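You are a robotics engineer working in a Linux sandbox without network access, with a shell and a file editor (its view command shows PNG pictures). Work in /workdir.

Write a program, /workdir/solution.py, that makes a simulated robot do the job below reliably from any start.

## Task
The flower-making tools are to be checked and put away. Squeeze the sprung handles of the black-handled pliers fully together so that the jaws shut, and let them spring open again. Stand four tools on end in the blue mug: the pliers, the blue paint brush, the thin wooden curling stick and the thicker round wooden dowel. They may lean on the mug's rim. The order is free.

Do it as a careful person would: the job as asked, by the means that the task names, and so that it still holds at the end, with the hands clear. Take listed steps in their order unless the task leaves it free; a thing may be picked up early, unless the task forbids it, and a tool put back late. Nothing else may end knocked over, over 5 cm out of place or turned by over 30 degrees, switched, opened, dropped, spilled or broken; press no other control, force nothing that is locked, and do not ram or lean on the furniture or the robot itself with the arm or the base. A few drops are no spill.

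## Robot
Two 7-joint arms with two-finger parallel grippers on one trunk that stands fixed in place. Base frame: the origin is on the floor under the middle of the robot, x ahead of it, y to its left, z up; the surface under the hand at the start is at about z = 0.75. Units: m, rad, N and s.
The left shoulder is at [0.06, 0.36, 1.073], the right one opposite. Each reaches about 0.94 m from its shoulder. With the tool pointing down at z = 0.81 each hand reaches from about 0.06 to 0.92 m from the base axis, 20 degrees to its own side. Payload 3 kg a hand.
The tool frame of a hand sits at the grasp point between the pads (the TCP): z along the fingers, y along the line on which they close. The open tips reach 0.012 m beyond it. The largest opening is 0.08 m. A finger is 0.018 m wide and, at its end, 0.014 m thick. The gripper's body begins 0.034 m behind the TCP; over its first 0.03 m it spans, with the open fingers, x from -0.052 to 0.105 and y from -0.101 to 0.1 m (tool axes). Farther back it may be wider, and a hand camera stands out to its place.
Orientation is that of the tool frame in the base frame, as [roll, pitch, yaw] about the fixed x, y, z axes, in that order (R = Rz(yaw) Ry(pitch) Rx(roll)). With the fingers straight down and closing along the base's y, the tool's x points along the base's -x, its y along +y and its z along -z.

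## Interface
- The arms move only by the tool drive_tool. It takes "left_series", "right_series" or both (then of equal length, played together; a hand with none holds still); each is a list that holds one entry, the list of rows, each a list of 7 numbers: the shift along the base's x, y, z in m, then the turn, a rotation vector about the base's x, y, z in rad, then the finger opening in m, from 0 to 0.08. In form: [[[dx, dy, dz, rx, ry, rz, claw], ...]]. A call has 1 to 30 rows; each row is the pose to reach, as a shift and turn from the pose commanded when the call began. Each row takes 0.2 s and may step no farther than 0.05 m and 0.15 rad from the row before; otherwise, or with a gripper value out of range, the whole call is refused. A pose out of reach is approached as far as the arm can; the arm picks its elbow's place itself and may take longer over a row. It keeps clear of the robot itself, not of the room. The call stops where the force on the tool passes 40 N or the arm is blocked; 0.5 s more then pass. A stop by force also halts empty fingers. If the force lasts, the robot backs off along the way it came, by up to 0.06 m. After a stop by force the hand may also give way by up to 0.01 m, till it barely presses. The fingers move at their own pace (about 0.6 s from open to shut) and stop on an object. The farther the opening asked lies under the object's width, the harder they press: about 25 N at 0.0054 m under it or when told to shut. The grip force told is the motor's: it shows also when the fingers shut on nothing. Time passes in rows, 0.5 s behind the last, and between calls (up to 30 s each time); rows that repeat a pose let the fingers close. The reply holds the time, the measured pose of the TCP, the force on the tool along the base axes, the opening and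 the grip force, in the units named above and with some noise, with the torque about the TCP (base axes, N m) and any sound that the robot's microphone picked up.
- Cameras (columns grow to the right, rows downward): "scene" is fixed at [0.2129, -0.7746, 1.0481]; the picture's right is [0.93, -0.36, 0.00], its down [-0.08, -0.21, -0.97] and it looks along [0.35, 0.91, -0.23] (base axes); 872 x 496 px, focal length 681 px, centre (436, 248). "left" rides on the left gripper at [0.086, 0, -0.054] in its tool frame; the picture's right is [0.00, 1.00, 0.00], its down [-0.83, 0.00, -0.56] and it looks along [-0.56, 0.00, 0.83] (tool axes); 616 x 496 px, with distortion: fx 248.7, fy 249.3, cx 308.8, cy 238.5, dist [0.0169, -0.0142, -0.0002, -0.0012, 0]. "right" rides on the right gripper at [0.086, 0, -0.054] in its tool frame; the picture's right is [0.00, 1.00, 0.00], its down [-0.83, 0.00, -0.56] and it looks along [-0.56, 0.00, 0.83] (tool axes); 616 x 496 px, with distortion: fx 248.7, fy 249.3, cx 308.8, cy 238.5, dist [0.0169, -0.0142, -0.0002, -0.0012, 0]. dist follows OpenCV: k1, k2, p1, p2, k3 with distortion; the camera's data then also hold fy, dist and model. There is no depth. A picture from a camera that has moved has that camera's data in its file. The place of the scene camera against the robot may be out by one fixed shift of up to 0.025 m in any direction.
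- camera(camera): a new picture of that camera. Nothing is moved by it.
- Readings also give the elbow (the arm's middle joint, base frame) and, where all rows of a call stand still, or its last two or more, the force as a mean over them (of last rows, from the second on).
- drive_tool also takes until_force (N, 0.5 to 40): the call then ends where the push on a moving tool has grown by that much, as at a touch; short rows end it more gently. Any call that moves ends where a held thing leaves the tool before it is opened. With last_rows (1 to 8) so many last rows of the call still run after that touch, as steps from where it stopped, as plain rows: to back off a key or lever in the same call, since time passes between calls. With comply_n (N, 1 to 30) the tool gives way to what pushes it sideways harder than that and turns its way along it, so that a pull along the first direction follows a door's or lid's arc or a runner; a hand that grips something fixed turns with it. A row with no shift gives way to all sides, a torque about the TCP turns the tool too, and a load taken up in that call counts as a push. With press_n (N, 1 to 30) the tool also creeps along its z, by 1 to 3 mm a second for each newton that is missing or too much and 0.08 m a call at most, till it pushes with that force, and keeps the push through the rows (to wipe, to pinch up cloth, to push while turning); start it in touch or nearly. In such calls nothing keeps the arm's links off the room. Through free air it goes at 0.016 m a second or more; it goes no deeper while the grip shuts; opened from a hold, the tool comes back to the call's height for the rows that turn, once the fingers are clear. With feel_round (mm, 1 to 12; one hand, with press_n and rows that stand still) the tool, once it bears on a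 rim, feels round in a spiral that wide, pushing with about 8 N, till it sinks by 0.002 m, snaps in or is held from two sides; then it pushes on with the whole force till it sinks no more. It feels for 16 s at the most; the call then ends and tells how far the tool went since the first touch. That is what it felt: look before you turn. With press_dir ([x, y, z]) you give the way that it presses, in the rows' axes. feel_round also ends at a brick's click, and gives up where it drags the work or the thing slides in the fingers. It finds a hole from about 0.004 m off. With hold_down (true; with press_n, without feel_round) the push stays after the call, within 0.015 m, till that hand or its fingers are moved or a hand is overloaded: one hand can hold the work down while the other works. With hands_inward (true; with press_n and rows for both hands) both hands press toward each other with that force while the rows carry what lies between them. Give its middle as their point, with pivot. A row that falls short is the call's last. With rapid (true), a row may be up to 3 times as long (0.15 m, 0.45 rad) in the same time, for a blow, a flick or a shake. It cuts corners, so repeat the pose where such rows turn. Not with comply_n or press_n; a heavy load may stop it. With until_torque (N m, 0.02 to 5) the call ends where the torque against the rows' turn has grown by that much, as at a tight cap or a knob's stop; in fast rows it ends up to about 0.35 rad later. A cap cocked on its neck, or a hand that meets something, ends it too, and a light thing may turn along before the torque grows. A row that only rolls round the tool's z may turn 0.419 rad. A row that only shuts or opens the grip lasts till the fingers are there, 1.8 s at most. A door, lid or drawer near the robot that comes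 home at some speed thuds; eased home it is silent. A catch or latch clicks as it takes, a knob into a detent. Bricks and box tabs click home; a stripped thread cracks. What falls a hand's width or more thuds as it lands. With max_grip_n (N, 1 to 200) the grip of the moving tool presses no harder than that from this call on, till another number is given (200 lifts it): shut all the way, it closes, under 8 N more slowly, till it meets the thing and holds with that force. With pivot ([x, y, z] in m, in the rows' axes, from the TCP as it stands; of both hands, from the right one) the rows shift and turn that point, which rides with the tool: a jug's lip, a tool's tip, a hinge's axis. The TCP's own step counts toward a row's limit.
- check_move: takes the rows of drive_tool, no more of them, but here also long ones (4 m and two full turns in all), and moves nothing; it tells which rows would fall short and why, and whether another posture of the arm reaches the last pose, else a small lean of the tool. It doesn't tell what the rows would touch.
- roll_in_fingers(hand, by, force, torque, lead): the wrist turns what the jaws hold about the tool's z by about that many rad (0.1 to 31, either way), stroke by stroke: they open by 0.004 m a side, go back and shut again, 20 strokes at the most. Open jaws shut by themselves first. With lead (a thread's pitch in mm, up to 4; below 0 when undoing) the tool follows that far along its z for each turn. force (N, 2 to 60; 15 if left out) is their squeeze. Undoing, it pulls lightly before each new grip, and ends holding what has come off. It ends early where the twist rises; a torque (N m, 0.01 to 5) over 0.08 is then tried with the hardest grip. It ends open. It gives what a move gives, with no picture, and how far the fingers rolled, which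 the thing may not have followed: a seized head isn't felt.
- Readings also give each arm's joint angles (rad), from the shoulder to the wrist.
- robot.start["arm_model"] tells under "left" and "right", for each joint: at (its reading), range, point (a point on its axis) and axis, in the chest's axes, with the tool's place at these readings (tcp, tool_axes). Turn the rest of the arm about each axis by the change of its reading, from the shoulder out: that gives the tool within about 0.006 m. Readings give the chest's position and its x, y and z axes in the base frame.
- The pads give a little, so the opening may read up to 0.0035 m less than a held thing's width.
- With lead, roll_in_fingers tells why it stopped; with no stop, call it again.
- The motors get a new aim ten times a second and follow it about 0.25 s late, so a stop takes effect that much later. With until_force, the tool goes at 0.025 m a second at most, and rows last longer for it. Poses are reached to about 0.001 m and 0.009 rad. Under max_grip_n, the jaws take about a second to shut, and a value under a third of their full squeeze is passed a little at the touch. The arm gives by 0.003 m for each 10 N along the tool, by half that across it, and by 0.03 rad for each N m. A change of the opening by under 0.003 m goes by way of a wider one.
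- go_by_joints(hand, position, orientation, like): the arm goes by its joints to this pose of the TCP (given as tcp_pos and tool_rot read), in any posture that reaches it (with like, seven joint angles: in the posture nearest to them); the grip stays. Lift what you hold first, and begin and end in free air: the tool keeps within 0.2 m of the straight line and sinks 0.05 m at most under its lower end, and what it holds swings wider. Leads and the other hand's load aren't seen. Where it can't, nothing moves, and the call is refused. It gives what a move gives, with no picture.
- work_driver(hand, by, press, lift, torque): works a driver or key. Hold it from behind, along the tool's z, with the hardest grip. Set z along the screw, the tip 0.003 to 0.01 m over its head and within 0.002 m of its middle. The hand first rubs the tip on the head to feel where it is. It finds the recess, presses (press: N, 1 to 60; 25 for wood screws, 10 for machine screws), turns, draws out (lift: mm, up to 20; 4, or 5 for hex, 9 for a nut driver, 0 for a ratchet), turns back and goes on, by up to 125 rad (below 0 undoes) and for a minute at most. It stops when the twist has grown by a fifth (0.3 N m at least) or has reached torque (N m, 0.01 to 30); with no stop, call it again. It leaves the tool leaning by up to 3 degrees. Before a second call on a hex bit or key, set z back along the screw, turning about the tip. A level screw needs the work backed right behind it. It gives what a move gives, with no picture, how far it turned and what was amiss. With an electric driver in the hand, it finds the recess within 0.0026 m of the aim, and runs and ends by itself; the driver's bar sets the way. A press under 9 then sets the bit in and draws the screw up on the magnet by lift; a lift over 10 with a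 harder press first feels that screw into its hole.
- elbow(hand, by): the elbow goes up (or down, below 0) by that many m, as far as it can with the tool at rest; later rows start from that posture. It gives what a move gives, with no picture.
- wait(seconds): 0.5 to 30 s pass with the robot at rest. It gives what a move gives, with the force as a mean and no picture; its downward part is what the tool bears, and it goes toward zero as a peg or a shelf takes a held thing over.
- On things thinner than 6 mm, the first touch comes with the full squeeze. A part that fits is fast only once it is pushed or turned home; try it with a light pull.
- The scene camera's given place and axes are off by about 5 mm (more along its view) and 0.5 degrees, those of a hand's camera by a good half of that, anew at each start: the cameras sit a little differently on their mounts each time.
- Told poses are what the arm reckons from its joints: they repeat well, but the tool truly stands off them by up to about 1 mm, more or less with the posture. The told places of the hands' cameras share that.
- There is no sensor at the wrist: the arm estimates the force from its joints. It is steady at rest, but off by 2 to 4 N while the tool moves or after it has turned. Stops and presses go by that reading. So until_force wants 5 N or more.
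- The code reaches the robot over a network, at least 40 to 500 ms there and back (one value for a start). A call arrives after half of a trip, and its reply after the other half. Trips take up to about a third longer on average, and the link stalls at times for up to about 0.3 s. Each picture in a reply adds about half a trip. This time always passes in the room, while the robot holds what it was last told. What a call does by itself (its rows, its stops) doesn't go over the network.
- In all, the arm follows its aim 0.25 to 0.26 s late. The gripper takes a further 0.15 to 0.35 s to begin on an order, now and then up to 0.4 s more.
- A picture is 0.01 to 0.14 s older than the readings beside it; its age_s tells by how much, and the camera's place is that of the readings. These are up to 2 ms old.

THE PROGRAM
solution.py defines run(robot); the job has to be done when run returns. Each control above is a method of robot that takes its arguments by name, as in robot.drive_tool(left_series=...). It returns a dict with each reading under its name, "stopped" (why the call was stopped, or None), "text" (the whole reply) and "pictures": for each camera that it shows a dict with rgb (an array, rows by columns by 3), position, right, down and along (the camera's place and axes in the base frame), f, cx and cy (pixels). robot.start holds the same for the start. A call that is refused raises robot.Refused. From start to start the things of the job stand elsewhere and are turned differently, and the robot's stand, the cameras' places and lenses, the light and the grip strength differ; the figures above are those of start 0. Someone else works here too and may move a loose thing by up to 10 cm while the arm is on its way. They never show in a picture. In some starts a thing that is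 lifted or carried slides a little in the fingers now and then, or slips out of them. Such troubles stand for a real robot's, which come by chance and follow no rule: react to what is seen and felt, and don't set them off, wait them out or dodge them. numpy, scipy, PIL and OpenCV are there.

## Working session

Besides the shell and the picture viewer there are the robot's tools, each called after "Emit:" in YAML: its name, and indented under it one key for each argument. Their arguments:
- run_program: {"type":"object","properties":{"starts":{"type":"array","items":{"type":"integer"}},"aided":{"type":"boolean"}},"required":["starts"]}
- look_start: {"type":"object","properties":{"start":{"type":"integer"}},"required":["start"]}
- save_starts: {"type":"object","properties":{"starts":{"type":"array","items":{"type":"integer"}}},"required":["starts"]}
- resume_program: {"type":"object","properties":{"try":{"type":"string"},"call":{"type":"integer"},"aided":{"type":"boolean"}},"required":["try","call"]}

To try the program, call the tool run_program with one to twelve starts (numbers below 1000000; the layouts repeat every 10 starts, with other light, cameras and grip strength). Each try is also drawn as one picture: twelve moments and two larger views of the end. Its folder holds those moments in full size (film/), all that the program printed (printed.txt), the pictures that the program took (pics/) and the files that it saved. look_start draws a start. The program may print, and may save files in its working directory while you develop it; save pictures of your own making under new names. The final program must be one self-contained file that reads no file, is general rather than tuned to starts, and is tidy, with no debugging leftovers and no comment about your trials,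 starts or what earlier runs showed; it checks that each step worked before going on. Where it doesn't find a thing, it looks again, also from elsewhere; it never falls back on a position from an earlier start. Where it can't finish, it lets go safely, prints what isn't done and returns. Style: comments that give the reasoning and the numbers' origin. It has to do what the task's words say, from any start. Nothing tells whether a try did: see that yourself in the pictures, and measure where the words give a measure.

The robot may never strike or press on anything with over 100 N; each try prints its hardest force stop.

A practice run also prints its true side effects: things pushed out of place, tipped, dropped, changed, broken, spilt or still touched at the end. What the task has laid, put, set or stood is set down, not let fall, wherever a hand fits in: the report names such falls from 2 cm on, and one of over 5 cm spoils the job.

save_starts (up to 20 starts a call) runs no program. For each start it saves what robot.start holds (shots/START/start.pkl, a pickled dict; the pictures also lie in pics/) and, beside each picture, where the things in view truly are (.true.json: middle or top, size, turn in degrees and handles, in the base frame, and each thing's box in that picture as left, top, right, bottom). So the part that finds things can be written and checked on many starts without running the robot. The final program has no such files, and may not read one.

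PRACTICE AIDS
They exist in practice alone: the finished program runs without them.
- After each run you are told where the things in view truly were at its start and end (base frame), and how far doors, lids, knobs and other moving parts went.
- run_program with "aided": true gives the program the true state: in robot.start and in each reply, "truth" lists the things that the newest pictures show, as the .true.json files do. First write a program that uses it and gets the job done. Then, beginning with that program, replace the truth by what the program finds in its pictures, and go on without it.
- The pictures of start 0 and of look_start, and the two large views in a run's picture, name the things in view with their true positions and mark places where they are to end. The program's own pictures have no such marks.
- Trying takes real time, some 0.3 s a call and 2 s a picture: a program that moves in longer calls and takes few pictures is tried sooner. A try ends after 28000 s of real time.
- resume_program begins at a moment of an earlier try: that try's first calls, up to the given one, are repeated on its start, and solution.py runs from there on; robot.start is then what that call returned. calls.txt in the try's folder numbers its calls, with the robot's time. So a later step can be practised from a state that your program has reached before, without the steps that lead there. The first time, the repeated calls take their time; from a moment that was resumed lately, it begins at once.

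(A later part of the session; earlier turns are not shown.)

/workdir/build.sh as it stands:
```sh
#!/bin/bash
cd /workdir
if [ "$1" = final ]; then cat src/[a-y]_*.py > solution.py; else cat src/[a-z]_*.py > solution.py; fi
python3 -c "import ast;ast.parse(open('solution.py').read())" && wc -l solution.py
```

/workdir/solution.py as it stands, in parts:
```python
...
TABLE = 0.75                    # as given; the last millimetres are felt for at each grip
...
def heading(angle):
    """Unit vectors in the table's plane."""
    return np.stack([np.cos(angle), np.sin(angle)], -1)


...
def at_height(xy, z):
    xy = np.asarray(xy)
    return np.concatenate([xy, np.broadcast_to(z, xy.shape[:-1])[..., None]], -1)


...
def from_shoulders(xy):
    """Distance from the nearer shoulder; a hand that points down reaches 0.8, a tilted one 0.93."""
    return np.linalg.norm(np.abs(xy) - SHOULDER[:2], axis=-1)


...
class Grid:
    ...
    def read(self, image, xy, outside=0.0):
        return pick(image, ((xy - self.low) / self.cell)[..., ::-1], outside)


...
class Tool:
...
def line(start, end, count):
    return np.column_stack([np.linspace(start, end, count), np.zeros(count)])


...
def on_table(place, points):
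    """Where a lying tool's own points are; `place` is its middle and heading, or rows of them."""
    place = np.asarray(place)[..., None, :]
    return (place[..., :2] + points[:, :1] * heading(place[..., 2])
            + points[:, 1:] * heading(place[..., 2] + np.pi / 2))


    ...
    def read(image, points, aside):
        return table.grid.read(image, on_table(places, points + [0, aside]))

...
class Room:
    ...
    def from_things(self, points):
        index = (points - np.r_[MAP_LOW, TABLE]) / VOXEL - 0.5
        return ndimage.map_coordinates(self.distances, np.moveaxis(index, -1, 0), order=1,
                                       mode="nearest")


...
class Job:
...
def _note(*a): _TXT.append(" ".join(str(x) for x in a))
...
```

```bash
cd /workdir && cat brief.py | head -40; python3 brief.py '016*' | cut -c1-220 | head -120; ls runs | tail -30
```

```text
import sys,re,glob
for d in sorted(sum([glob.glob(f'/workdir/runs/{a}') for a in sys.argv[1:]],[]),key=lambda d:(d.split('_start')[0],int(d.split('start')[1]))):
    o=[]
    for l in open(d+'/trace.txt'):
        n=lambda s:[float(x) for x in re.findall(r'-?\d+\.\d*',s)]
        if '> choose_grasp' in l:
            m=re.search(r"\('(\w)\w+', (\S+), (\w)\w+, (\d+), (-?\d+), (None|array\(.*?\)), array\((.*)\)\)",l); p=n(m[7])
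            o.append(f"{m[1].upper()}{float(m[2])*1e3:.0f}{'b'*(m[3]=='T')}/{m[4]}{'r'*(m[5]!='0')}{'>' if m[6]!='None' else ''}@{p[0]:.2f},{p[1]:.2f}")
        elif '> measure' in l: v=n(l); o.append(f"{v[2]:.0f}"+('?' if v[0]<100 else ''))
        elif 'lower_into_mug (' in l: o.append('ok' if 'True' in l else 'OUT')
        elif l.startswith('## Put'): o.append('|')
        elif l.startswith('## ') and 'All four' not in l: o.append('['+l[3:50].strip().replace('Trouble: ','').replace('it slipped out of the fingers.','slip')+']')
        elif 'passed its limit' in l: o.append('FORCE@'+l.split()[0])
    print(d.split('/')[-1],' '.join(o))
016_start30 | L-44/30@0.60,0.26 29 29 27 ok | L-38/40@0.46,0.16 41 40 41 ok | L-47/40@0.48,0.45 41 41 41 ok | R-47/30@0.59,-0.31 30 29 29 ok
016_start31 | R18b/0>@0.63,-0.11 R-44/30@0.62,-0.28 30 30 30 ok | L0/0>@0.58,0.21 L-38/40@0.50,0.08 41 37 39 ok | L-47/40@0.44,0.35 41 41 41 OUT 42 42 OUT 42 42 41 ok | R0/0>@0.60,-0.53 R-47/40@0.58,-0.36 44 41 38 ok
016_start32 | L-44/30@0.50,0.13 30 30 30 ok | L-38/20@0.52,0.35 21 21 22 ok | R-47/20@0.52,-0.44 20 19 OUT 22 23 22 ok | R-47/30@0.61,0.14 37 36 36 ok
016_start33 | L-44/30@0.40,-0.08 29 29 26? ok | R-38/30@0.42,0.13 29 29 29 ok | R-47/40@0.47,0.31 41 41 41 ok | R-47/40@0.49,-0.42 39 38 38 ok
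016_start34 | L-44/30@0.55,0.00 30 30 30 ok | L-38/40@0.63,0.27 40 39 41 ok | R-47/30@0.60,-0.36 31 29 28 ok | L-47/30@0.62,0.49 34 36 35 ok
016_start35 | L18b/10>@0.55,0.03 L-44/30@0.50,0.40 32 32 32 ok | L58/0>@0.61,0.21 L-38/40@0.50,0.40 40 40 41 ok | L-47/40@0.59,0.51 42 42 43 ok | R-62/20@0.78,-0.36 19 19 OUT 25 24 24 ok
016_start36 | L-44/20@0.59,0.21 19 19 20 ok | R0/0>@0.48,-0.02 L-38/40@0.50,0.24 40 39 40 ok | R-47/40@0.64,-0.36 40 39 40 OUT 40 40 40 ok | L-47/40@0.42,0.27 40 40 41 ok
016_start37 | L-44/20@0.53,0.14 20 20 20 ok | L-38/40@0.57,0.26 40 41 41 ok | R-47/40@0.49,-0.11 40 40 40 ok | L-47/40@0.52,0.41 44 45 45 ok
016_start38 | R-44/30@0.55,-0.18 30 30 29 ok | L0/0>@0.64,0.13 L-38/40@0.63,0.32 41 41 42 ok | L-47/30@0.54,0.24 31 33 34 ok | R-47/20@0.70,-0.30 20 20 19 OUT 20 19 20 ok
016_start39 | L-44/20@0.51,-0.15 20 20 20 ok | L-38/40@0.48,0.17 39 39 39 ok | L-47/30@0.64,0.49 33 32 32 ok | R-25/0r>@0.86,-0.40 R-47/40@0.67,-0.40 41 40 39 OUT 41 40 41 ok
010_start9
011_start8
012_start18
012_start20
012_start21
012_start22
012_start23
012_start24
012_start25
012_start26
012_start27
012_start29
013_start18
014_start18
015_start0
015_start1
015_start2
015_start3
015_start4
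015_start8
016_start30
016_start31
016_start32
016_start33
016_start34
016_start35
016_start36
016_start37
016_start38
016_start39
```

```bash
cd /workdir && cat > inj_move.py <<'EOF'

_M = dict(n=0, rng=None, late=0)
_survey, _approach = Job.survey, Job.approach_mug
def _shift(job, xy, ok):
    for _ in range(200):
        d = _M["rng"].uniform(0.04, 0.1) * heading(_M["rng"].uniform(0, 6.28))
        if ok(xy + d): return d
    return np.zeros(2)
def _mugshift(job):
    room = job.room
    d = _shift(job, room.mug[:2], lambda p: room.from_things(at_height(p[None], TABLE + 0.02))[0] > 0.045 and from_shoulders(p) < 0.8 and p[0] > room.front + 0.05)
    room.mug[:2] += d; _note("## MUG", np.round(d, 2))
def _s(job):
    _survey(job)
    if _M["rng"] is None:
        _M["rng"] = np.random.default_rng(int(abs(job.room.mug.sum()) * 1e6))
        room = job.room
        for i, (t, p) in enumerate(job.lying):
            d = _shift(job, p[:2], lambda q: room.table.grid.read(room.table.bare, on_table(np.r_[q, p[2]], line(-0.07, 0.07, 9))).mean() > 0.9 and from_shoulders(q) < 0.8)
            job.lying[i] = (t, p + np.r_[d, _M["rng"].uniform(-0.5, 0.5)]); _note("## MOV", np.round(d, 2))
        _mugshift(job)
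def _a(job, arm):
    _M["n"] += 1
    if _M["n"] == 2: _mugshift(job)
    r = _approach(job, arm)
    if _M["n"] in (1, 4): _mugshift(job)
    return r
Job.survey, Job.approach_mug = _s, _a
EOF
./build.sh && cat inj_move.py >> solution.py
```

```text
1334 solution.py
```

Emit:
run_program:
  starts: [0,1,2,3,4,5,6,7]
  aided: true

```text
start 0: the program ran to its end; ended at 337 s after 221 calls; force stops 0; side effects: none; picture: runs/017_start0/film.png
truly, at the start (base frame, m): pliers handle middle [0.611, 0.247, 0.754], turned to -0.0 degrees (shut 0.0, open 14.0); black-handled pliers middle [0.59, 0.263, 0.755], turned 76.0 degrees; spare mug top [0.634, -0.104, 0.757], turned -100.0 degrees; blue paint brush middle [0.458, 0.16, 0.754], turned -109.0 degrees; wooden curling stick middle [0.477, 0.458, 0.754], turned 111.0 degrees; long wooden dowel middle [0.587, -0.306, 0.755], turned -1.0 degrees; blue mug middle [0.631, -0.122, 0.797], turned -100.0 degrees; glue nozzle cap middle [0.825, -0.267, 0.862], turned -105.0 degrees; number 3 glue bottle middle [0.825, -0.267, 0.796], turned -105.0 degrees; black wax crayon middle [0.749, -0.076, 0.757], turned 13.0 degrees; pale pink crepe paper scrap middle [0.795, -0.155, 0.751], its own corners [[0.823, -0.148, 0.75], [0.788, -0.131, 0.75], [0.762, -0.164, 0.75], [0.807, -0.179, 0.75]], 100% lying open; lilac crepe paper swatch middle [0.804, -0.2, 0.75], its own corners [[0.837, -0.181, 0.75], [0.776, -0.181, 0.75], [0.773, -0.214, 0.75], [0.829, -0.223, 0.75]], 100% lying open; purple pastel pan middle [0.83, -0.088, 0.756], turned 180.0 degrees; pale pink crepe paper scrap middle [0.781, 0.004, 0.752], its own corners [[0.801, 0.027, 0.752], [0.779, 0.048, 0.754], [0.755, -0.026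, 0.75], [0.793, -0.033, 0.751]], 100% lying open; cream pastel stick middle [0.914, -0.225, 0.778], turned 178.0 degrees; bright blue pastel stick middle [0.917, -0.192, 0.778], turned 179.0 degrees
truly, at the end (base frame, m): pliers handle middle [0.646, -0.111, 0.822], turned to 0.0 degrees (shut 0.0, open 14.0); black-handled pliers middle [0.623, -0.102, 0.813], turned 80.0 degrees; spare mug top [0.634, -0.104, 0.757], turned -100.0 degrees; blue paint brush middle [0.661, -0.113, 0.827], turned -74.0 degrees; wooden curling stick middle [0.604, -0.107, 0.837], turned 64.0 degrees; long wooden dowel middle [0.637, -0.133, 0.84], turned 98.0 degrees; crimper crank middle [0.559, -0.765, 0.893], turned to 0.0 degrees (shut 0.0, open 360.0); blue bottle vase middle [0.73, -0.5, 0.823], turned 180.0 degrees; kraft card strip middle [0.69, -0.73, 0.75], turned -174.0 degrees; cream colour test card middle [0.75, 0.62, 0.75], turned -176.0 degrees
truly, parts that move: pliers handle turns from 0 (shut) to 14 (open) degrees: -0 at the start, -0 to 14 on the way, 0 at the end; crimper crank turns from 0 (shut) to 360 (open) degrees: 0 at the start, 0 to 0 on the way, 0 at the end; crimper rear roller turns from 0 (shut) to 360 (open) degrees: 0 at the start, 0 to 0 on the way, 0 at the end
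Putting away the pliers.
Putting away the paint brush.
Putting away the wooden stick or dowel.
Putting away the wooden stick or dowel.
All four tools stand in the mug.

start 1: the program ran to its end; ended at 497 s after 292 calls; force stops 0; side effects: none; picture: runs/017_start1/film.png
truly, at the start (base frame, m): pliers handle middle [0.639, -0.131, 0.754], turned to -0.0 degrees (shut 0.0, open 14.0); black-handled pliers middle [0.619, -0.114, 0.755], turned 73.0 degrees; spare mug top [0.442, -0.127, 0.757], turned -36.0 degrees; blue paint brush middle [0.581, 0.213, 0.754], turned -17.0 degrees; wooden curling stick middle [0.441, 0.347, 0.754], turned 69.0 degrees; long wooden dowel middle [0.598, -0.527, 0.755], turned 27.0 degrees; masking tape middle [0.75, 0.18, 0.762], turned 180.0 degrees; blue mug middle [0.457, -0.138, 0.797], turned -36.0 degrees; plywood table sign middle [0.863, 0.068, 0.835], turned 83.0 degrees; glue nozzle cap middle [0.825, -0.267, 0.862], turned -105.0 degrees; pale pink crepe paper scrap middle [0.815, 0.088, 0.753], its own corners [[0.838, 0.096, 0.75], [0.807, 0.121, 0.753], [0.793, 0.079, 0.762], [0.822, 0.056, 0.75]], 100% lying open; glue nozzle cap middle [0.93, 0.222, 0.862], turned 172.0 degrees; black crepe paper piece middle [0.845, 0.156, 0.751], its own corners [[0.872, 0.168, 0.755], [0.832, 0.179, 0.751], [0.819, 0.147, 0.755], [0.856, 0.132, 0.751]], 100% lying open; pale pink crepe paper scrap middle [0.781, 0.004, 0.752], its own corners [[0.801, 0.027, 0.752], [0.779, 0.048, 0.754], [0.755, -0.026, 0.75], [0.793, -0.033, 0.751]], 100% lying open; number 3 glue bottle middle [0.825, -0.267, 0.796], turned -105.0 degrees; grey backing card middle [0.74, 0.35, 0.75], turned 174.0 degrees
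truly, at the end (base frame, m): pliers handle middle [0.427, -0.117, 0.825], turned to 0.7 degrees (shut 0.0, open 14.0); black-handled pliers middle [0.449, -0.127, 0.813], turned -115.0 degrees; spare mug top [0.442, -0.127, 0.757], turned -35.0 degrees; blue paint brush middle [0.436, -0.144, 0.819], turned -161.0 degrees; wooden curling stick middle [0.438, -0.129, 0.834], turned -94.0 degrees; long wooden dowel middle [0.424, -0.139, 0.841], turned -55.0 degrees; crimper crank middle [0.559, -0.765, 0.893], turned to 0.0 degrees (shut 0.0, open 360.0); blue bottle vase middle [0.73, -0.5, 0.823], turned 180.0 degrees; kraft card strip middle [0.69, -0.73, 0.75], turned -174.0 degrees; cream colour test card middle [0.75, 0.62, 0.75], turned -176.0 degrees
truly, parts that move: pliers handle turns from 0 (shut) to 14 (open) degrees: -0 at the start, -0 to 14 on the way, 0.7 at the end; crimper crank turns from 0 (shut) to 360 (open) degrees: 0 at the start, 0 to 0 on the way, 0 at the end; crimper rear roller turns from 0 (shut) to 360 (open) degrees: 0 at the start, 0 to 0 on the way, 0 at the end
Putting away the pliers.
Trouble: it is no longer where it was seen.
Putting away the pliers.
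Putting away the paint brush.
Putting away the wooden stick or dowel.
Putting away the wooden stick or dowel.
All four tools stand in the mug.

start 2: the program ran to its end; ended at 736 s after 433 calls; force stops 0; side effects: none; picture: runs/017_start2/film.png
truly, at the start (base frame, m): pliers handle middle [0.517, 0.126, 0.754], turned to -0.0 degrees (shut 0.0, open 14.0); black-handled pliers middle [0.491, 0.129, 0.755], turned 106.0 degrees; spare mug top [0.688, -0.205, 0.757], turned -90.0 degrees; blue paint brush middle [0.521, 0.349, 0.754], turned -174.0 degrees; wooden curling stick middle [0.608, 0.14, 0.754], turned -51.0 degrees; long wooden dowel middle [0.52, -0.435, 0.755], turned 149.0 degrees; blue mug middle [0.688, -0.223, 0.797], turned -90.0 degrees; glue nozzle cap middle [0.825, -0.267, 0.862], turned -105.0 degrees; number 3 glue bottle middle [0.825, -0.267, 0.796], turned -105.0 degrees; blue bottle vase middle [0.73, -0.5, 0.823], turned 180.0 degrees; lilac crepe paper swatch middle [0.804, -0.2, 0.75], its own corners [[0.837, -0.181, 0.75], [0.776, -0.181, 0.75], [0.773, -0.214, 0.75], [0.829, -0.223, 0.75]], 100% lying open; pale pink crepe paper scrap middle [0.795, -0.155, 0.751], its own corners [[0.823, -0.148, 0.75], [0.788, -0.131, 0.75], [0.762, -0.164, 0.75], [0.807, -0.179, 0.75]], 100% lying open; black wax crayon middle [0.749, -0.076, 0.757], turned 13.0 degrees; white pastel stick middle [0.913, -0.308, 0.778], turned 179.0 degrees; masking tape middle [0.75, 0.18, 0.762], turned 180.0 degrees; dark violet pastel stick middle [0.916, -0.291, 0.778], turned -180.0 degrees
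truly, at the end (base frame, m): pliers handle middle [0.704, -0.215, 0.826], turned to -0.0 degrees (shut 0.0, open 14.0); black-handled pliers middle [0.68, -0.211, 0.815], turned 81.0 degrees; spare mug top [0.688, -0.205, 0.757], turned -90.0 degrees; blue paint brush middle [0.716, -0.21, 0.828], turned -65.0 degrees; wooden curling stick middle [0.689, -0.185, 0.828], turned -125.0 degrees; long wooden dowel middle [0.692, -0.209, 0.839], turned -94.0 degrees; crimper crank middle [0.559, -0.765, 0.893], turned to 0.0 degrees (shut 0.0, open 360.0); blue bottle vase middle [0.73, -0.5, 0.823], turned 180.0 degrees; kraft card strip middle [0.69, -0.73, 0.75], turned -174.0 degrees; cream colour test card middle [0.75, 0.62, 0.75], turned -176.0 degrees
truly, parts that move: pliers handle turns from 0 (shut) to 14 (open) degrees: -0 at the start, -0 to 14 on the way, -0 at the end; crimper crank turns from 0 (shut) to 360 (open) degrees: 0 at the start, 0 to 0 on the way, 0 at the end; crimper rear roller turns from 0 (shut) to 360 (open) degrees: 0 at the start, 0 to 0 on the way, 0 at the end; die press lever turns from 0 (shut) to 52 (open) degrees: -0 at the start, -0 to -0 on the way, -0 at the end
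Putting away the pliers.
Trouble: the hand can't bring it upright over the mug.
Putting away the pliers.
Putting away the paint brush.
Trouble: it doesn't show in the mug.
Putting away the wooden stick or dowel.
Putting away the wooden stick or dowel.
Not done: standing the paint brush in the mug

start 3: the program ran to its end; ended at 407 s after 256 calls; force stops 0; side effects: none; picture: runs/017_start3/film.png
truly, at the start (base frame, m): pliers handle middle [0.412, -0.09, 0.754], turned to -0.0 degrees (shut 0.0, open 14.0); black-handled pliers middle [0.388, -0.079, 0.755], turned 88.0 degrees; spare mug top [0.63, -0.344, 0.757], turned -47.0 degrees; blue paint brush middle [0.419, 0.132, 0.754], turned 51.0 degrees; wooden curling stick middle [0.467, 0.305, 0.754], turned -7.0 degrees; long wooden dowel middle [0.494, -0.417, 0.755], turned 43.0 degrees; blue mug middle [0.642, -0.357, 0.797], turned -47.0 degrees; masking tape middle [0.7, 0.13, 0.762], turned 180.0 degrees; pale pink crepe paper scrap middle [0.731, -0.046, 0.752], its own corners [[0.751, -0.023, 0.752], [0.729, -0.002, 0.754], [0.705, -0.076, 0.75], [0.743, -0.083, 0.751]], 100% lying open; glue nozzle cap middle [0.775, -0.317, 0.862], turned -105.0 degrees; pale pink crepe paper scrap middle [0.765, 0.038, 0.753], its own corners [[0.788, 0.046, 0.75], [0.757, 0.071, 0.753], [0.743, 0.029, 0.762], [0.772, 0.006, 0.75]], 100% lying open; black wax crayon middle [0.699, -0.126, 0.757], turned 13.0 degrees; plywood table sign middle [0.813, 0.018, 0.835], turned 83.0 degrees; grey backing card middle [0.69, 0.3, 0.75], turned 174.0 degrees; number 3 glue bottle middle [0.775, -0.317, 0.796], turned -105.0 degrees; black crepe paper piece middle [0.795, 0.106, 0.751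], its own corners [[0.822, 0.118, 0.755], [0.782, 0.129, 0.751], [0.769, 0.098, 0.755], [0.806, 0.082, 0.751]], 100% lying open
truly, at the end (base frame, m): pliers handle middle [0.613, -0.334, 0.828], turned to -0.0 degrees (shut 0.0, open 14.0); black-handled pliers middle [0.637, -0.332, 0.817], turned -87.0 degrees; spare mug top [0.63, -0.344, 0.757], turned -47.0 degrees; blue paint brush middle [0.613, -0.344, 0.828], turned 101.0 degrees; wooden curling stick middle [0.638, -0.335, 0.833], turned -78.0 degrees; long wooden dowel middle [0.627, -0.332, 0.841], turned 125.0 degrees; crimper crank middle [0.509, -0.815, 0.893], turned to 0.0 degrees (shut 0.0, open 360.0); crimper rear roller middle [0.523, -0.845, 0.885], turned to 0.0 degrees (shut 0.0, open 360.0); blue bottle vase middle [0.68, -0.55, 0.823], turned 180.0 degrees; cream colour test card middle [0.7, 0.57, 0.75], turned -176.0 degrees; kraft card strip middle [0.64, -0.78, 0.75], turned -174.0 degrees; blue mug middle [0.642, -0.357, 0.797], turned -47.0 degrees; white card flower centre middle [0.74, 0.66, 0.75], turned 180.0 degrees
truly, parts that move: pliers handle turns from 0 (shut) to 14 (open) degrees: -0 at the start, -0 to 14 on the way, -0 at the end; crimper crank turns from 0 (shut) to 360 (open) degrees: 0 at the start, 0 to 0 on the way, 0 at the end; crimper rear roller turns from 0 (shut) to 360 (open) degrees: 0 at the start, 0 to 0 on the way, 0 at the end
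Putting away the pliers.
Trouble: it slipped out of the fingers.
Putting away the pliers.
Putting away the paint brush.
Putting away the wooden stick or dowel.
Putting away the wooden stick or dowel.
All four tools stand in the mug.

start 4: the program ran to its end; ended at 461 s after 287 calls; force stops 0; side effects: none; picture: runs/017_start4/film.png
truly, at the start (base frame, m): pliers handle middle [0.549, 0.025, 0.754], turned to -0.0 degrees (shut 0.0, open 14.0); black-handled pliers middle [0.564, 0.003, 0.755], turned -122.0 degrees; spare mug top [0.566, -0.128, 0.757], turned 4.0 degrees; blue paint brush middle [0.625, 0.276, 0.754], turned -128.0 degrees; wooden curling stick middle [0.626, 0.493, 0.754], turned 8.0 degrees; long wooden dowel middle [0.595, -0.36, 0.755], turned -144.0 degrees; blue mug middle [0.584, -0.127, 0.797], turned 4.0 degrees; glue nozzle cap middle [0.825, -0.266, 0.862], turned -105.0 degrees; masking tape middle [0.75, 0.18, 0.762], turned -180.0 degrees; black wax crayon middle [0.749, -0.075, 0.757], turned 13.0 degrees; number 3 glue bottle middle [0.825, -0.266, 0.796], turned -105.0 degrees; grey backing card middle [0.74, 0.35, 0.75], turned 174.0 degrees; pale pink crepe paper scrap middle [0.795, -0.155, 0.751], its own corners [[0.823, -0.148, 0.75], [0.788, -0.13, 0.75], [0.762, -0.163, 0.75], [0.807, -0.179, 0.75]], 100% lying open; lilac crepe paper swatch middle [0.804, -0.199, 0.75], its own corners [[0.838, -0.181, 0.75], [0.776, -0.18, 0.75], [0.773, -0.214, 0.75], [0.829, -0.223, 0.75]], 100% lying open; purple pastel pan middle [0.83, -0.088, 0.756], turned -180.0 degrees; pale pink crepe paper scrap middle [0.781, 0.004, 0.752], its own corners [[0.801, 0.028, 0.752], [0.779, 0.048, 0.754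], [0.755, -0.026, 0.75], [0.793, -0.032, 0.751]], 100% lying open
truly, at the end (base frame, m): pliers handle middle [0.575, -0.142, 0.825], turned to -0.0 degrees (shut 0.0, open 14.0); black-handled pliers middle [0.558, -0.125, 0.814], turned 52.0 degrees; spare mug top [0.566, -0.128, 0.757], turned 5.0 degrees; blue paint brush middle [0.59, -0.133, 0.823], turned -75.0 degrees; wooden curling stick middle [0.555, -0.123, 0.838], turned -104.0 degrees; long wooden dowel middle [0.571, -0.15, 0.841], turned 145.0 degrees; crimper crank middle [0.559, -0.765, 0.893], turned to 0.0 degrees (shut 0.0, open 360.0); blue bottle vase middle [0.73, -0.5, 0.823], turned -180.0 degrees; kraft card strip middle [0.69, -0.73, 0.75], turned -174.0 degrees; cream colour test card middle [0.75, 0.62, 0.75], turned -176.0 degrees
truly, parts that move: pliers handle turns from 0 (shut) to 14 (open) degrees: -0 at the start, -0 to 14 on the way, -0 at the end; crimper crank turns from 0 (shut) to 360 (open) degrees: 0 at the start, 0 to 0 on the way, 0 at the end; crimper rear roller turns from 0 (shut) to 360 (open) degrees: 0 at the start, 0 to 0 on the way, 0 at the end
Putting away the pliers.
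Trouble: it slipped out of the fingers.
Putting away the pliers.
Putting away the paint brush.
Putting away the wooden stick or dowel.
Putting away the wooden stick or dowel.
All four tools stand in the mug.

start 5: the program ran to its end; ended at 464 s after 304 calls; force stops 0; side effects: none; picture: runs/017_start5/film.png
truly, at the start (base frame, m): pliers handle middle [0.531, 0.041, 0.754], turned to -0.0 degrees (shut 0.0, open 14.0); black-handled pliers middle [0.558, 0.042, 0.755], turned -65.0 degrees; spare mug top [0.454, -0.218, 0.757], turned 104.0 degrees; blue paint brush middle [0.609, 0.203, 0.754], turned -64.0 degrees; wooden curling stick middle [0.584, 0.507, 0.754], turned 115.0 degrees; long wooden dowel middle [0.77, -0.354, 0.755], turned 161.0 degrees; blue mug middle [0.45, -0.201, 0.797], turned 104.0 degrees; glue nozzle cap middle [0.825, -0.217, 0.862], turned -105.0 degrees; masking tape middle [0.75, 0.23, 0.762], turned 180.0 degrees; number 3 glue bottle middle [0.825, -0.217, 0.796], turned -105.0 degrees; black wax crayon middle [0.749, -0.026, 0.757], turned 13.0 degrees; blue bottle vase middle [0.73, -0.45, 0.823], turned 180.0 degrees; lilac crepe paper swatch middle [0.804, -0.15, 0.75], its own corners [[0.837, -0.131, 0.75], [0.776, -0.131, 0.75], [0.773, -0.164, 0.75], [0.829, -0.173, 0.75]], 100% lying open; pale pink crepe paper scrap middle [0.795, -0.105, 0.751], its own corners [[0.823, -0.098, 0.75], [0.788, -0.081, 0.75], [0.762, -0.114, 0.75], [0.807, -0.129, 0.75]], 100% lying open; grey backing card middle [0.74, 0.4, 0.75], turned 174.0 degrees; plywood table sign middle [0.863, 0.118, 0.835], turned 83.0 degrees
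truly, at the end (base frame, m): pliers handle middle [0.447, -0.233, 0.826], turned to 0.8 degrees (shut 0.0, open 14.0); black-handled pliers middle [0.466, -0.218, 0.816], turned 122.0 degrees; spare mug top [0.454, -0.218, 0.757], turned 104.0 degrees; blue paint brush middle [0.433, -0.237, 0.827], turned -81.0 degrees; wooden curling stick middle [0.433, -0.223, 0.828], turned 47.0 degrees; long wooden dowel middle [0.472, -0.213, 0.841], turned -86.0 degrees; crimper crank middle [0.559, -0.715, 0.893], turned to 0.0 degrees (shut 0.0, open 360.0); kraft card strip middle [0.69, -0.68, 0.75], turned -174.0 degrees; blue bottle vase middle [0.73, -0.45, 0.823], turned 180.0 degrees
truly, parts that move: pliers handle turns from 0 (shut) to 14 (open) degrees: -0 at the start, -0 to 14 on the way, 0.8 at the end; crimper crank turns from 0 (shut) to 360 (open) degrees: 0 at the start, 0 to 0 on the way, 0 at the end; crimper rear roller turns from 0 (shut) to 360 (open) degrees: 0 at the start, 0 to 0 on the way, 0 at the end
Putting away the pliers.
Trouble: it slipped out of the fingers.
Putting away the pliers.
Putting away the paint brush.
Putting away the wooden stick or dowel.
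Putting away the wooden stick or dowel.
All four tools stand in the mug.

start 6: the program ran to its end; ended at 393 s after 240 calls; force stops 0; side effects: none; picture: runs/017_start6/film.png
truly, at the start (base frame, m): pliers handle middle [0.597, 0.229, 0.754], turned to -0.0 degrees (shut 0.0, open 14.0); black-handled pliers middle [0.602, 0.203, 0.755], turned -145.0 degrees; spare mug top [0.617, 0.076, 0.757], turned -94.0 degrees; blue paint brush middle [0.487, -0.019, 0.754], turned 42.0 degrees; wooden curling stick middle [0.415, 0.269, 0.754], turned -95.0 degrees; long wooden dowel middle [0.641, -0.359, 0.755], turned 105.0 degrees; blue mug middle [0.616, 0.058, 0.797], turned -94.0 degrees; black wax crayon middle [0.749, -0.025, 0.757], turned 13.0 degrees; glue nozzle cap middle [0.825, -0.216, 0.862], turned -105.0 degrees; grey backing card middle [0.74, 0.4, 0.75], turned 174.0 degrees; pale pink crepe paper scrap middle [0.795, -0.105, 0.751], its own corners [[0.823, -0.098, 0.75], [0.788, -0.08, 0.75], [0.762, -0.113, 0.75], [0.807, -0.129, 0.75]], 100% lying open; number 3 glue bottle middle [0.825, -0.216, 0.796], turned -105.0 degrees; lilac crepe paper swatch middle [0.804, -0.149, 0.75], its own corners [[0.838, -0.131, 0.75], [0.776, -0.13, 0.75], [0.773, -0.164, 0.75], [0.829, -0.173, 0.75]], 100% lying open; purple pastel pan middle [0.83, -0.038, 0.756], turned -180.0 degrees; masking tape middle [0.75, 0.23, 0.762], turned -180.0 degrees; pale pink crepe paper scrap middle [0.781, 0.054, 0.752], its own corners [[0.801, 0.078, 0.752], [0.779, 0.098, 0.754], [0.755, 0.024, 0.75], [0.793, 0.018, 0.751]], 100% lying open
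truly, at the end (base frame, m): pliers handle middle [0.629, 0.07, 0.822], turned to -0.0 degrees (shut 0.0, open 14.0); black-handled pliers middle [0.604, 0.077, 0.814], turned 90.0 degrees; spare mug top [0.617, 0.076, 0.757], turned -93.0 degrees; blue paint brush middle [0.612, 0.093, 0.819], turned 157.0 degrees; wooden curling stick middle [0.613, 0.089, 0.835], turned 32.0 degrees; long wooden dowel middle [0.611, 0.078, 0.837], turned 113.0 degrees; crimper crank middle [0.559, -0.715, 0.893], turned to 0.0 degrees (shut 0.0, open 360.0); kraft card strip middle [0.69, -0.68, 0.75], turned -174.0 degrees; blue bottle vase middle [0.73, -0.45, 0.823], turned -180.0 degrees
truly, parts that move: pliers handle turns from 0 (shut) to 14 (open) degrees: -0 at the start, -0 to 14 on the way, -0 at the end; crimper crank turns from 0 (shut) to 360 (open) degrees: 0 at the start, 0 to 0 on the way, 0 at the end; crimper rear roller turns from 0 (shut) to 360 (open) degrees: 0 at the start, 0 to 0 on the way, 0 at the end
Putting away the pliers.
Putting away the paint brush.
Putting away the wooden stick or dowel.
Putting away the wooden stick or dowel.
All four tools stand in the mug.

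start 7: the program ran to its end; ended at 417 s after 243 calls; force stops 0; side effects: none; picture: runs/017_start7/film.png
truly, at the start (base frame, m): pliers handle middle [0.539, 0.157, 0.754], turned to -0.0 degrees (shut 0.0, open 14.0); black-handled pliers middle [0.532, 0.131, 0.755], turned -171.0 degrees; spare mug top [0.425, -0.212, 0.757], turned -54.0 degrees; blue paint brush middle [0.568, 0.256, 0.754], turned 113.0 degrees; wooden curling stick middle [0.518, 0.407, 0.754], turned 128.0 degrees; long wooden dowel middle [0.487, -0.117, 0.755], turned 176.0 degrees; blue mug middle [0.435, -0.227, 0.797], turned -54.0 degrees; black wax crayon middle [0.699, -0.026, 0.757], turned 13.0 degrees; grey backing card middle [0.69, 0.4, 0.75], turned 174.0 degrees; masking tape middle [0.7, 0.23, 0.762], turned 180.0 degrees; glue nozzle cap middle [0.775, -0.217, 0.862], turned -105.0 degrees; pale pink crepe paper scrap middle [0.745, -0.105, 0.751], its own corners [[0.773, -0.098, 0.75], [0.738, -0.081, 0.75], [0.712, -0.114, 0.75], [0.757, -0.129, 0.75]], 100% lying open; pale pink crepe paper scrap middle [0.731, 0.054, 0.752], its own corners [[0.751, 0.077, 0.752], [0.729, 0.098, 0.754], [0.705, 0.024, 0.75], [0.743, 0.017, 0.751]], 100% lying open; lilac crepe paper swatch middle [0.754, -0.15, 0.75], its own corners [[0.787, -0.131, 0.75], [0.726, -0.131, 0.75], [0.723, -0.164, 0.75], [0.779, -0.173, 0.75]], 100% lying open; purple pastel pan middle [0.78, -0.038, 0.756], turned 180.0 degrees; number 3 glue bottle middle [0.775, -0.217, 0.796], turned -105.0 degrees
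truly, at the end (base frame, m): pliers handle middle [0.443, -0.209, 0.825], turned to 0.0 degrees (shut 0.0, open 14.0); black-handled pliers middle [0.421, -0.218, 0.813], turned 109.0 degrees; spare mug top [0.425, -0.212, 0.757], turned -54.0 degrees; blue paint brush middle [0.405, -0.232, 0.827], turned -78.0 degrees; wooden curling stick middle [0.403, -0.226, 0.836], turned 92.0 degrees; long wooden dowel middle [0.43, -0.241, 0.84], turned 84.0 degrees; crimper crank middle [0.509, -0.715, 0.893], turned to 0.0 degrees (shut 0.0, open 360.0); kraft card strip middle [0.64, -0.68, 0.75], turned -174.0 degrees; blue bottle vase middle [0.68, -0.45, 0.823], turned 180.0 degrees; cream colour test card middle [0.7, 0.67, 0.75], turned -176.0 degrees
truly, parts that move: pliers handle turns from 0 (shut) to 14 (open) degrees: -0 at the start, -0 to 14 on the way, 0 at the end; crimper crank turns from 0 (shut) to 360 (open) degrees: 0 at the start, 0 to 0 on the way, 0 at the end; crimper rear roller turns from 0 (shut) to 360 (open) degrees: 0 at the start, 0 to 0 on the way, 0 at the end
Putting away the pliers.
Putting away the paint brush.
Putting away the wooden stick or dowel.
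Putting away the wooden stick or dowel.
All four tools stand in the mug.
```

```bash
cd /workdir && python3 brief.py '017*' | cut -c1-900; cat tr.sh; for s in 3 4 5; do echo == $s; grep -n -B8 "slipped" runs/017_start$s/trace.txt | cut -c1-210; done
```

```text
017_start0 [MOV [-0.07 -0.01]] [MOV [ 0.05 -0.02]] [MOV [0.   0.05]] [MOV [ 0.06 -0.04]] [MUG [0.01 0.07]] | L-44/30@0.53,0.25 L-44/30@0.60,0.27 29 33 [MUG [0.09 0.04]] 32 33 OUT [MUG [ 0.05 -0.02]] 34 33 33 34 ok | L-38/40@0.51,0.15 L-38/40@0.46,0.16 40 39 39 ok | L-47/40@0.59,-0.25 L-47/40@0.59,-0.31 42 [MUG [-0.08 -0.  ]] 41 41 OUT 44 44 44 44 ok | L-47/40@0.54,0.41 L-47/40@0.48,0.46 40 41 41 ok
017_start1 [MOV [0.03 0.09]] [MOV [ 0.02 -0.08]] [MOV [0.07 0.01]] [MOV [-0.09 -0.02]] [MUG [0.07 0.05]] | R18b/0>@0.67,-0.02 [it is no longer where it was seen.] | L18/0>@0.63,-0.11 R-44/30@0.63,-0.00 30 [MUG [0.03 0.05]] 30 30 OUT [MUG [0.08 0.02]] 31 33 33 34 ok | L-38/20@0.58,0.21 21 20 20 OUT 21 [MUG [0.08 0.06]] 20 20 OUT 20 20 20 20 ok | L-47/40@0.44,0.35 41 41 40 ok | R0/0>@0.60,-0.52 R-47/40@0.59,-0.40 40 40 40 ok
017_start2 [MOV [-0.01  0.1 ]] [MOV [ 0.05 -0.01]] [MOV [-0.05 -0.03]] [MOV [0.01 0.1 ]] [MUG [-0.05 -0.03]] | L-44/30@0.49,0.23 L-44/30@0.50,0.14 29 29 [MUG [-0.   -0.06]] 29 35 OUT [MUG [-0.02 -0.09]] [the hand can't bring it upright over t] | L-44/30@0.50,0.14 29 29 30 ok | L-38/20@0.52,0.35 19 [MUG [-0.07  0.06]] 19 19 OUT 19 19 19 19 ok [it doesn't show in the mug.] | R-47/40@0.61,0.14 42 41 42 ok | R-47/20@0.52,-0.43 R-47/20@0.52,-0.44 R-47/20@0.52,-0.44 19 20 19 ok [Not done: standing the paint brush in the mug]
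017_start3 [MOV [ 0.07 -0.02]] [MOV [0.05 0.01]] [MOV [-0.04 -0.07]] [MOV [-0.03 -0.03]] [MUG [-0.03 -0.04]] | R-44/30@0.47,-0.10 R-44/30@0.40,-0.07 30 30 [MUG [0.02 0.07]] [slip] | R-44/30@0.65,-0.22 [MUG [-0.06 -0.  ]] 30 30 31 29 ok | R-38/30@0.42,0.13 32 32 32 ok | R-47/40@0.47,0.30 43 [MUG [0.02 0.06]] 44 43 OUT 44 44 44 44 ok | R-47/40@0.49,-0.42 43 43 42 ok
017_start4 [MOV [-0.07 -0.04]] [MOV [-0.06  0.04]] [MOV [-0.05 -0.02]] [MOV [-0.   -0.08]] [MUG [-0.07 -0.01]] | R-44/30@0.48,-0.03 R-44/30@0.55,0.01 R-44/30@0.55,0.01 30 [MUG [-0.01 -0.09]] 22 22 OUT [MUG [-0.05  0.07]] 30 30 30 [slip] | L18/0>@0.47,0.00 L-44/30@0.51,0.08 33 33 32 ok | L-38/40@0.63,0.28 40 [MUG [-0.01  0.08]] 39 39 OUT 41 40 40 40 ok | R-47/30@0.60,-0.36 29 27 24 ok | L-47/30@0.62,0.49 36 36 36 ok
017_start5 [MOV [-0.03  0.08]] [MOV [ 0.07 -0.05]] [MOV [0.03 0.05]] [MOV [ 0.09 -0.01]] [MUG [ 0.04 -0.04]] | R-44/30@0.51,0.12 R-44/30@0.55,0.03 R-44/30@0.55,0.03 30 [MUG [ 0.02 -0.07]] 31 31 OUT [MUG [ 0.03 -0.08]] [slip] | R-44/40@0.55,-0.46 42 42 35 ok | L0/0>@0.61,0.20 L0/0>@0.61,0.20 L-38/40@0.54,0.20 42 42 [MUG [0.08 0.  ]] 42 41 OUT 40 41 40 40 ok | L-47/40@0.58,0.51 41 39 36 ok | R-47/30@0.77,-0.36 R-62/10>@0.75,-0.35 L-47/40@0.62,-0.04 39 40 40 ok
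017_start6 [MOV [0.02 0.08]] [MOV [-0.02 -0.08]] [MOV [ 0.05 -0.07]] [MOV [ 0.03 -0.04]] [MUG [-0.09 -0.02]] | L18/0>@0.61,0.28 L-44/20@0.59,0.21 L-44/20@0.59,0.21 20 [MUG [ 0.02 -0.04]] 20 20 OUT [MUG [0.04 0.09]] 20 20 21 21 ok | L-38/20@0.47,-0.10 L0/0>@0.49,-0.02 R-38/40@0.50,-0.16 39 39 39 ok | L-47/40@0.46,0.20 L-47/40@0.41,0.27 40 [MUG [-0.07  0.05]] 40 41 OUT 41 40 40 40 ok | R-47/40@0.67,-0.40 R-47/40@0.64,-0.36 40 40 38 ok
017_start7 [MOV [ 0.04 -0.04]] [MOV [-0.04 -0.03]] [MOV [-0.03  0.05]] [MOV [-0.08 -0.05]] [MUG [ 0.07 -0.01]] | R18/0>@0.56,0.10 R-44/20@0.53,0.14 19 19 [MUG [ 0.05 -0.03]] 20 19 OUT [MUG [ 0.05 -0.06]] 20 24 25 25 ok | L-38/40@0.53,0.22 L-38/40@0.57,0.25 39 39 39 ok | L-47/40@0.46,-0.07 L-47/30@0.49,-0.12 30 [MUG [ 0.02 -0.05]] 29 30 OUT 30 30 30 OUT 28 29 29 ok | L-47/40@0.44,0.36 L-47/40@0.52,0.41 44 44 43 ok
#!/bin/bash
# tr.sh RUN FROM TO : compact trace
awk -v a=$2 -v b=$3 '{ if ($1 ~ /^[0-9]+$/) n=$1; if (n>=a && n<=b) print }' /workdir/runs/$1/trace.txt | grep -v sweep | sed -E 's/array//g; s/ +/ /g; s/<(put_away|take|stand_in_mug|look|g)\b//g; s/([0-9]+\.[0-9]{2})[0-9]{6,}/\1/g; s/stopped in row ([0-9]+) \([a-z]+ hand\): /STOP \1 /; s/the force on the tool changed by as much as was asked/touch/; s/; the commanded pose is now the measured one//' | cut -c1-${4:-230}
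== 3
77-58 can_go<reachable<approach_mug<_a right every row is in reach
78-59 go<travel<approach_mug<_a right t=86.5 [0.5516, -0.4341, 0.9549] [ 92. -17.  -0.] F [-5.9, -5.4, 0.7] gap 0.0446 34.2 q [ 0.2  0.1 -0.5  2.3  0.4  0.9 -2.1]   
79-60 picture<look<approach_mug<_a right
80-   > measure (294.06035258712603, array([-0.044 , 30.35  , -2.0626,  0.0006]))
81-   > find_mug [ 0.6324 -0.3415  4.1888]
82-61 can_go<reachable<approach_mug<_a right every row is in reach
83-## MUG [0.02 0.07]
84-62 go<lower_into_mug<g<stand_in_mug right t=90.1 [0.5715, -0.2707, 0.972] [ 92. -49.   0.] F [-3.4, -5.6, 2.6] gap 0.0 24.4 q [ 0.2  0.2 -0.3  2.2  1.   1.2 -2.3] stopped in row 9 (right hand): the held thin
85:## Trouble: it slipped out of the fingers.
== 4
107-   > measure (275.11824443282916, array([-0.0455, 30.35  , -1.2605,  0.0004]))
108-   > find_mug [ 0.5654 -0.1271  4.8869]
109-78 can_go<reachable<approach_mug<_a right every row is in reach
110-79 go<lower_into_mug<g<stand_in_mug right t=107.5 [0.5707, -0.1241, 0.9656] [ 85. -50.  -0.] F [0.4, 0.4, -2.3] gap 0.045 22.1 q [-0.4  0.2  0.7  2.3  1.2  0.7 -2.1]   
111-80 picture<look<lower_into_mug<g right
112-   > measure (230.4605143302901, array([-0.0455, 30.    , -1.2605,  0.001 ]))
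113-81 go<lower_into_mug<g<stand_in_mug right t=109.6 [0.5715, -0.1242, 0.9653] [ 85. -50.   0.] F [1.1, 0.5, -2.1] gap 0.045 22.4 q [-0.4  0.2  0.6  2.3  1.2  0.8 -2.1]   
114-82 go<lower_into_mug<g<stand_in_mug right t=111.4 [0.5717, -0.1274, 0.9536] [ 85. -50.   0.] F [-0.5, -0.9, 1.0] gap 0.0 17.5 q [-0.4  0.2  0.6  2.3  1.2  0.7 -2.2] stopped in row 6 (right hand): the held t
115:## Trouble: it slipped out of the fingers.
== 5
90-66 picture<look<lower_into_mug<g right
91-   > measure (247.4679718017578, array([-0.0432, 31.4   , -1.2605,  0.0006]))
92-67 go<lower_into_mug<g<stand_in_mug right t=89.2 [0.4903, -0.3018, 0.9713] [-55. -49.   0.] F [-0.7, 0.6, -0.7] gap 0.0445 33.1 q [ 2.2  0.9 -1.7  2.8  0.2  0.4  1.3]   
93-   > lower_into_mug (False, -56, (array([0.0025, 0.0095]), np.float64(0.010333815881938612)), 'foot over floor', np.float64(0.1077))
94-## MUG [ 0.03 -0.08]
95-68 can_go<reachable<approach_mug<_a right every row is in reach
96-69 go<travel<approach_mug<_a right t=95.9 [0.5658, -0.4698, 1.0602] [ 68. -18.  -0.] F [1.7, 2.4, -0.1] gap 0.0445 33.2 q [ 1.7  0.2 -2.1  2.2  0.6  1.1 -1.8]   
97-70 go<travel<approach_mug<_a right t=97.7 [0.5691, -0.4787, 0.9608] [ 74. -17.   0.] F [2.8, 2.4, 1.5] gap 0.0 26.0 q [ 1.8 -0.2 -2.1  2.3  0.2  0.8 -1.7] stopped in row 5 (right hand): the held thing left t
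98:## Trouble: it slipped out of the fingers.
```

```bash
cd /workdir && cat off.py | head -60; grep -n -B2 "> see" runs/017_start2/trace.txt | cut -c1-200; grep -n -B12 "can't bring" runs/017_start2/trace.txt | cut -c1-260;  grep -n -B12 "no longer" runs/017_start1/trace.txt | cut -c1-260
```

```text
import pickle,sys,glob,time,os
exec(''.join(open(f).read() for f in sorted(glob.glob('/workdir/src/[a-y]_*.py'))))
np.set_printoptions(suppress=True,precision=3,linewidth=200)
def pose_of(r,h):
    R=Rotation.from_euler('xyz',r[h+'_tool_rot'])*Rotation.from_euler('y',-np.pi); y,ro,pi=R.as_euler('ZXY')
    return np.r_[r[h+'_tcp_pos'],y,pi,ro]
def load_old(run,s):
    L=pickle.load(open(f'/workdir/runs/{run}/log.pkl','rb')); L0=pickle.load(open(f'/workdir/runs/004_start{s}/log.pkl','rb'))
    err={h:find_mount_error([r['pictures'][h] for t,hh,r in L0 if t=='sweep' and hh==h]) for h in('left','right')}
    V=[]
    for t,h,r in L:
        if t=='move': m=r
        elif h!='scene':
            v=View(r['pictures'][h],pose_of(m,h),m[h+'_finger_gap'],err[h]); v.tag=t; v.hand=h; v.truth={x['name']:x for x in r['truth']}; V.append(v)
    return V
def g8(z): return np.repeat(np.clip(z*255,0,255).astype(np.uint8)[...,None],3,2)
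def show(im): cv2.imwrite('/tmp/m.png',np.ascontiguousarray(im[...,::-1]))
def true_place(T,n):
    t=T[n]
    if 'pliers' in n:
        a=(t["yaw"]+1.2)*DEG; return np.r_[np.array(T["pliers handle"]["pivot"][:2])-0.0185*heading(a),a]
    return np.r_[t['centre'][:2],(t['yaw']+180)*DEG]
def place_err(p,q,sym=False):
    d=p[:2]-q[:2]; a=wrap(p[2]-q[2])
    if sym: a=wrap(2*a)/2
    return np.round([d@heading(q[2])*1e3,d@heading(q[2]+np.pi/2)*1e3,a/DEG],1)
def load(run,tag=None):
    V=[]
    for e in pickle.load(open(f'/workdir/runs/{run}/log.pkl','rb')):
        if tag and not any(t in e['tag'] for t in tag.split('|')): continue
        p=dict(e['picture']); p['rgb']=cv2.imdecode(p.pop('png'),1)
        v=View(p,e['pose'],e['gap'],e['err']); v.tag=e['tag']; v.n=e['n']; v.hand=e['hand']; v.held=e['hold']; v.run=run
        v.truth={x['name']:x for x in e['truth'] or []}; V.append(v)
    return V
def tile(ims,cols,k=1):
    ims=[cv2.resize(i,None,fx=k,fy=k,interpolation=cv2.INTER_AREA if k<1 else cv2.INTER_LINEAR) for i in ims]
    ims+=[0*ims[0]]*(-len(ims)%cols)
    show(np.vstack([np.hstack(ims[i:i+cols]) for i in range(0,len(ims),cols)]))
def dots(im,px,col=(255,0,0),r=2):
    for p in np.reshape(px,(-1,2)):
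        if np.isfinite(p).all() and np.abs(p).max()<5000: cv2.circle(im,(int(p[0]*16),int(p[1]*16)),int(r*16),col,-1,cv2.LINE_AA,4)
def label(im,t,k=0.7): cv2.putText(im,str(t),(3,int(26*k)),0,k,(255,0,0),2 if k>0.6 else 1); return im
def true_fit(v,name=None):
    """(tool, at, angle, skew, distance of axis from PINCH) of whatever tool is in the fingers"""
    Ri=rotation(v.pose).inv(); out=[]
    for n,tool in(('blue paint brush',BRUSH),('wooden curling stick',ROD),('long wooden dowel',ROD)):
        if n not in v.truth: continue
        t=v.truth[n]; c=Ri.apply(t['centre']-v.pose[:3])-PINCH
        for sg in(1,-1):
            ti=sg*t['tilt']*DEG; d=Ri.apply(np.r_[heading(t['yaw']*DEG)*np.cos(ti),np.sin(ti)])
            if d@c<0: d=-d
            out.append((np.linalg.norm(c-d*(d@c)),tool,np.array([-(d@c),np.arctan2(d[2],d[0]),d[1]]),n))
    if 'pliers handle' in v.truth and v.gap>0.03:
        c=Ri.apply(v.truth['pliers handle']['pivot']-v.pose[:3])-PINCH; r=np.linalg.norm(c)
        if r<0.095: out.append((0,PLIERS,np.array([0.0205-r,np.arctan2(c[2],c[0]),c[1]/r]),'pliers'))
    o=min(out,key=lambda o:o[0]) if out else None
    return o if o and o[0]<0.012 else None
class FakeRobot: start=pickle.load(open('/workdir/shots/0/start.pkl','rb'))
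def surveys(run):
    V=load(run,'sweep'); rows=[sorted(V[i:i+7],key=lambda v:v.origin[1]) for i in range(0,len(V)-6,7)]
172-131 go<travel<new_in_mug<put_away right t=219.9 [0.7377, -0.2575, 0.9947] [-46.  12.   0.] F [0.9, 1.0, 0.0] gap 0.08 0.1 q [ 0.2  0.6 -0.2  1.4  0.3  1.3  0.8]   
173-132 picture<look<new_in_mug<put_away right
174:   > see (['pliers'], [[63, 146], [0, 0], [0, 30]])
--
242-182 go<travel<new_in_mug<put_away right t=306.7 [0.738, -0.2574, 0.9948] [-46.  12.  -0.] F [1.7, 1.0, 0.7] gap 0.08 0.0 q [ 0.2  0.6 -0.2  1.4  0.3  1.3  0.8]   
243-183 picture<look<new_in_mug<put_away right
244:   > see ([], [[40, 85], [0, 0], [0, 57]])
--
350-276 go<travel<new_in_mug right t=459.8 [0.7384, -0.2565, 0.9946] [-46.  12.  -0.] F [1.4, 0.9, -0.3] gap 0.08 0.1 q [ 0.3  0.6 -0.2  1.4  0.3  1.3  0.8]   
351-277 picture<look<new_in_mug right
352:   > see ([], [[35, 80], [0, 0], [0, 59]])
--
388-303 go<travel<new_in_mug<put_away right t=518.7 [0.7086, -0.1328, 0.9942] [74. 12.  0.] F [1.5, -2.8, -2.0] gap 0.0798 0.0 q [ 0.5  0.6 -0.1  1.4 -0.1  1.3 -0.9]   
389-304 picture<look<new_in_mug<put_away right
390:   > see (['wooden stick or dowel'], [[40, 86], [0, 3], [20, 134]])
--
438-336 go<travel<new_in_mug<put_away right t=582.4 [0.7089, -0.134, 0.9936] [74. 12. -0.] F [-0.8, -2.3, -5.3] gap 0.08 0.1 q [ 0.5  0.6 -0.2  1.4 -0.1  1.3 -0.9]   
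439-337 picture<look<new_in_mug<put_away right
440:   > see (['pliers', 'paint brush', 'wooden stick or dowel'], [[78, 167], [17, 128], [5, 383]])
--
545-430 go<travel<new_in_mug right t=731.1 [0.7388, -0.2585, 0.9941] [-46.  12.  -0.] F [3.4, 5.9, -5.0] gap 0.08 0.0 q [ 0.3  0.6 -0.2  1.4  0.3  1.3  0.8]   
546-431 picture<look<new_in_mug right
547:   > see ([], [[63, 142], [18, 128], [0, 402]])
81-60 can_go<reachable<approach_mug<_a left every row is in reach
82-## MUG [-0.   -0.06]
83-61 go<lower_into_mug<g<stand_in_mug left t=93.0 [0.6866, -0.2822, 0.963] [-87. -51.   0.] F [4.6, 3.2, -0.2] gap 0.0447 22.7 q [ 0.5  1.2  0.6  0.8  0.2  0.6 -1.1]   
84-62 picture<look<lower_into_mug<g left
85-   > measure (263.75848664888633, array([-0.0432, 28.95  , -1.1459,  0.0003]))
86-63 go<lower_into_mug<g<stand_in_mug left t=95.4 [0.6857, -0.2827, 0.9626] [-87. -51.  -0.] F [4.5, 3.0, -1.0] gap 0.0447 23.4 q [ 0.5  1.2  0.6  0.8  0.2  0.6 -1.1]   
87-64 go<lower_into_mug<g<stand_in_mug left t=98.7 [0.6861, -0.2758, 0.9303] [-87. -51.  -0.] F [-1.9, -0.6, -2.7] gap 0.0447 23.7 q [ 0.4  1.2  0.6  0.9  0.2  0.6 -1.2]   
88-65 picture<look<lower_into_mug<g left
89-   > measure (242.5805384939707, array([-0.0432, 35.35  , -1.4897,  0.0009]))
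90-66 go<lower_into_mug<g<stand_in_mug left t=101.8 [0.6862, -0.2822, 0.9714] [-87. -51.   0.] F [-1.3, -1.5, -1.2] gap 0.0447 23.2 q [ 0.4  1.2  0.6  0.8  0.2  0.6 -1.1]   
91-   > lower_into_mug (False, -87, (array([0.0005, 0.0035]), np.float64(0.014501612146332912)), 'foot over floor', np.float64(0.1069))
92-## MUG [-0.02 -0.09]
93:## Trouble: the hand can't bring it upright over the mug.
36-32 go_to_rest<rest<survey<_s right t=40.0 [0.4491, -0.6007, 1.0798] [-0.  0.  0.] F [-0.7, 1.7, -0.3] gap 0.08 0.0 q [ 0.  -0.3 -0.5  2.3 -0.2  1.1 -0.4]   
37-## MOV [0.03 0.09]
38-## MOV [ 0.02 -0.08]
39-## MOV [0.07 0.01]
40-## MOV [-0.09 -0.02]
41-## MUG [0.07 0.05]
42-## Putting away the pliers.
43-33 can_go<choose_grasp<g<hover_over right every row is in reach
44-   > choose_grasp ('right', 0.018, True, 0, 0, array([ 0.586 , -0.24  ,  2.0944]), array([ 0.6652, -0.0172,  1.7206]))
45-34 go<travel<hover_over<take right t=49.3 [0.6643, -0.0046, 0.9617] [99. -0.  0.] F [-4.7, 5.2, 1.9] gap 0.08 0.1 q [ 0.6  0.6 -0.   1.5  0.   1.  -1.2]   
46-35 picture<look<hover_over<take right
47-   > find_lying []
48:## Trouble: it is no longer where it was seen.
```

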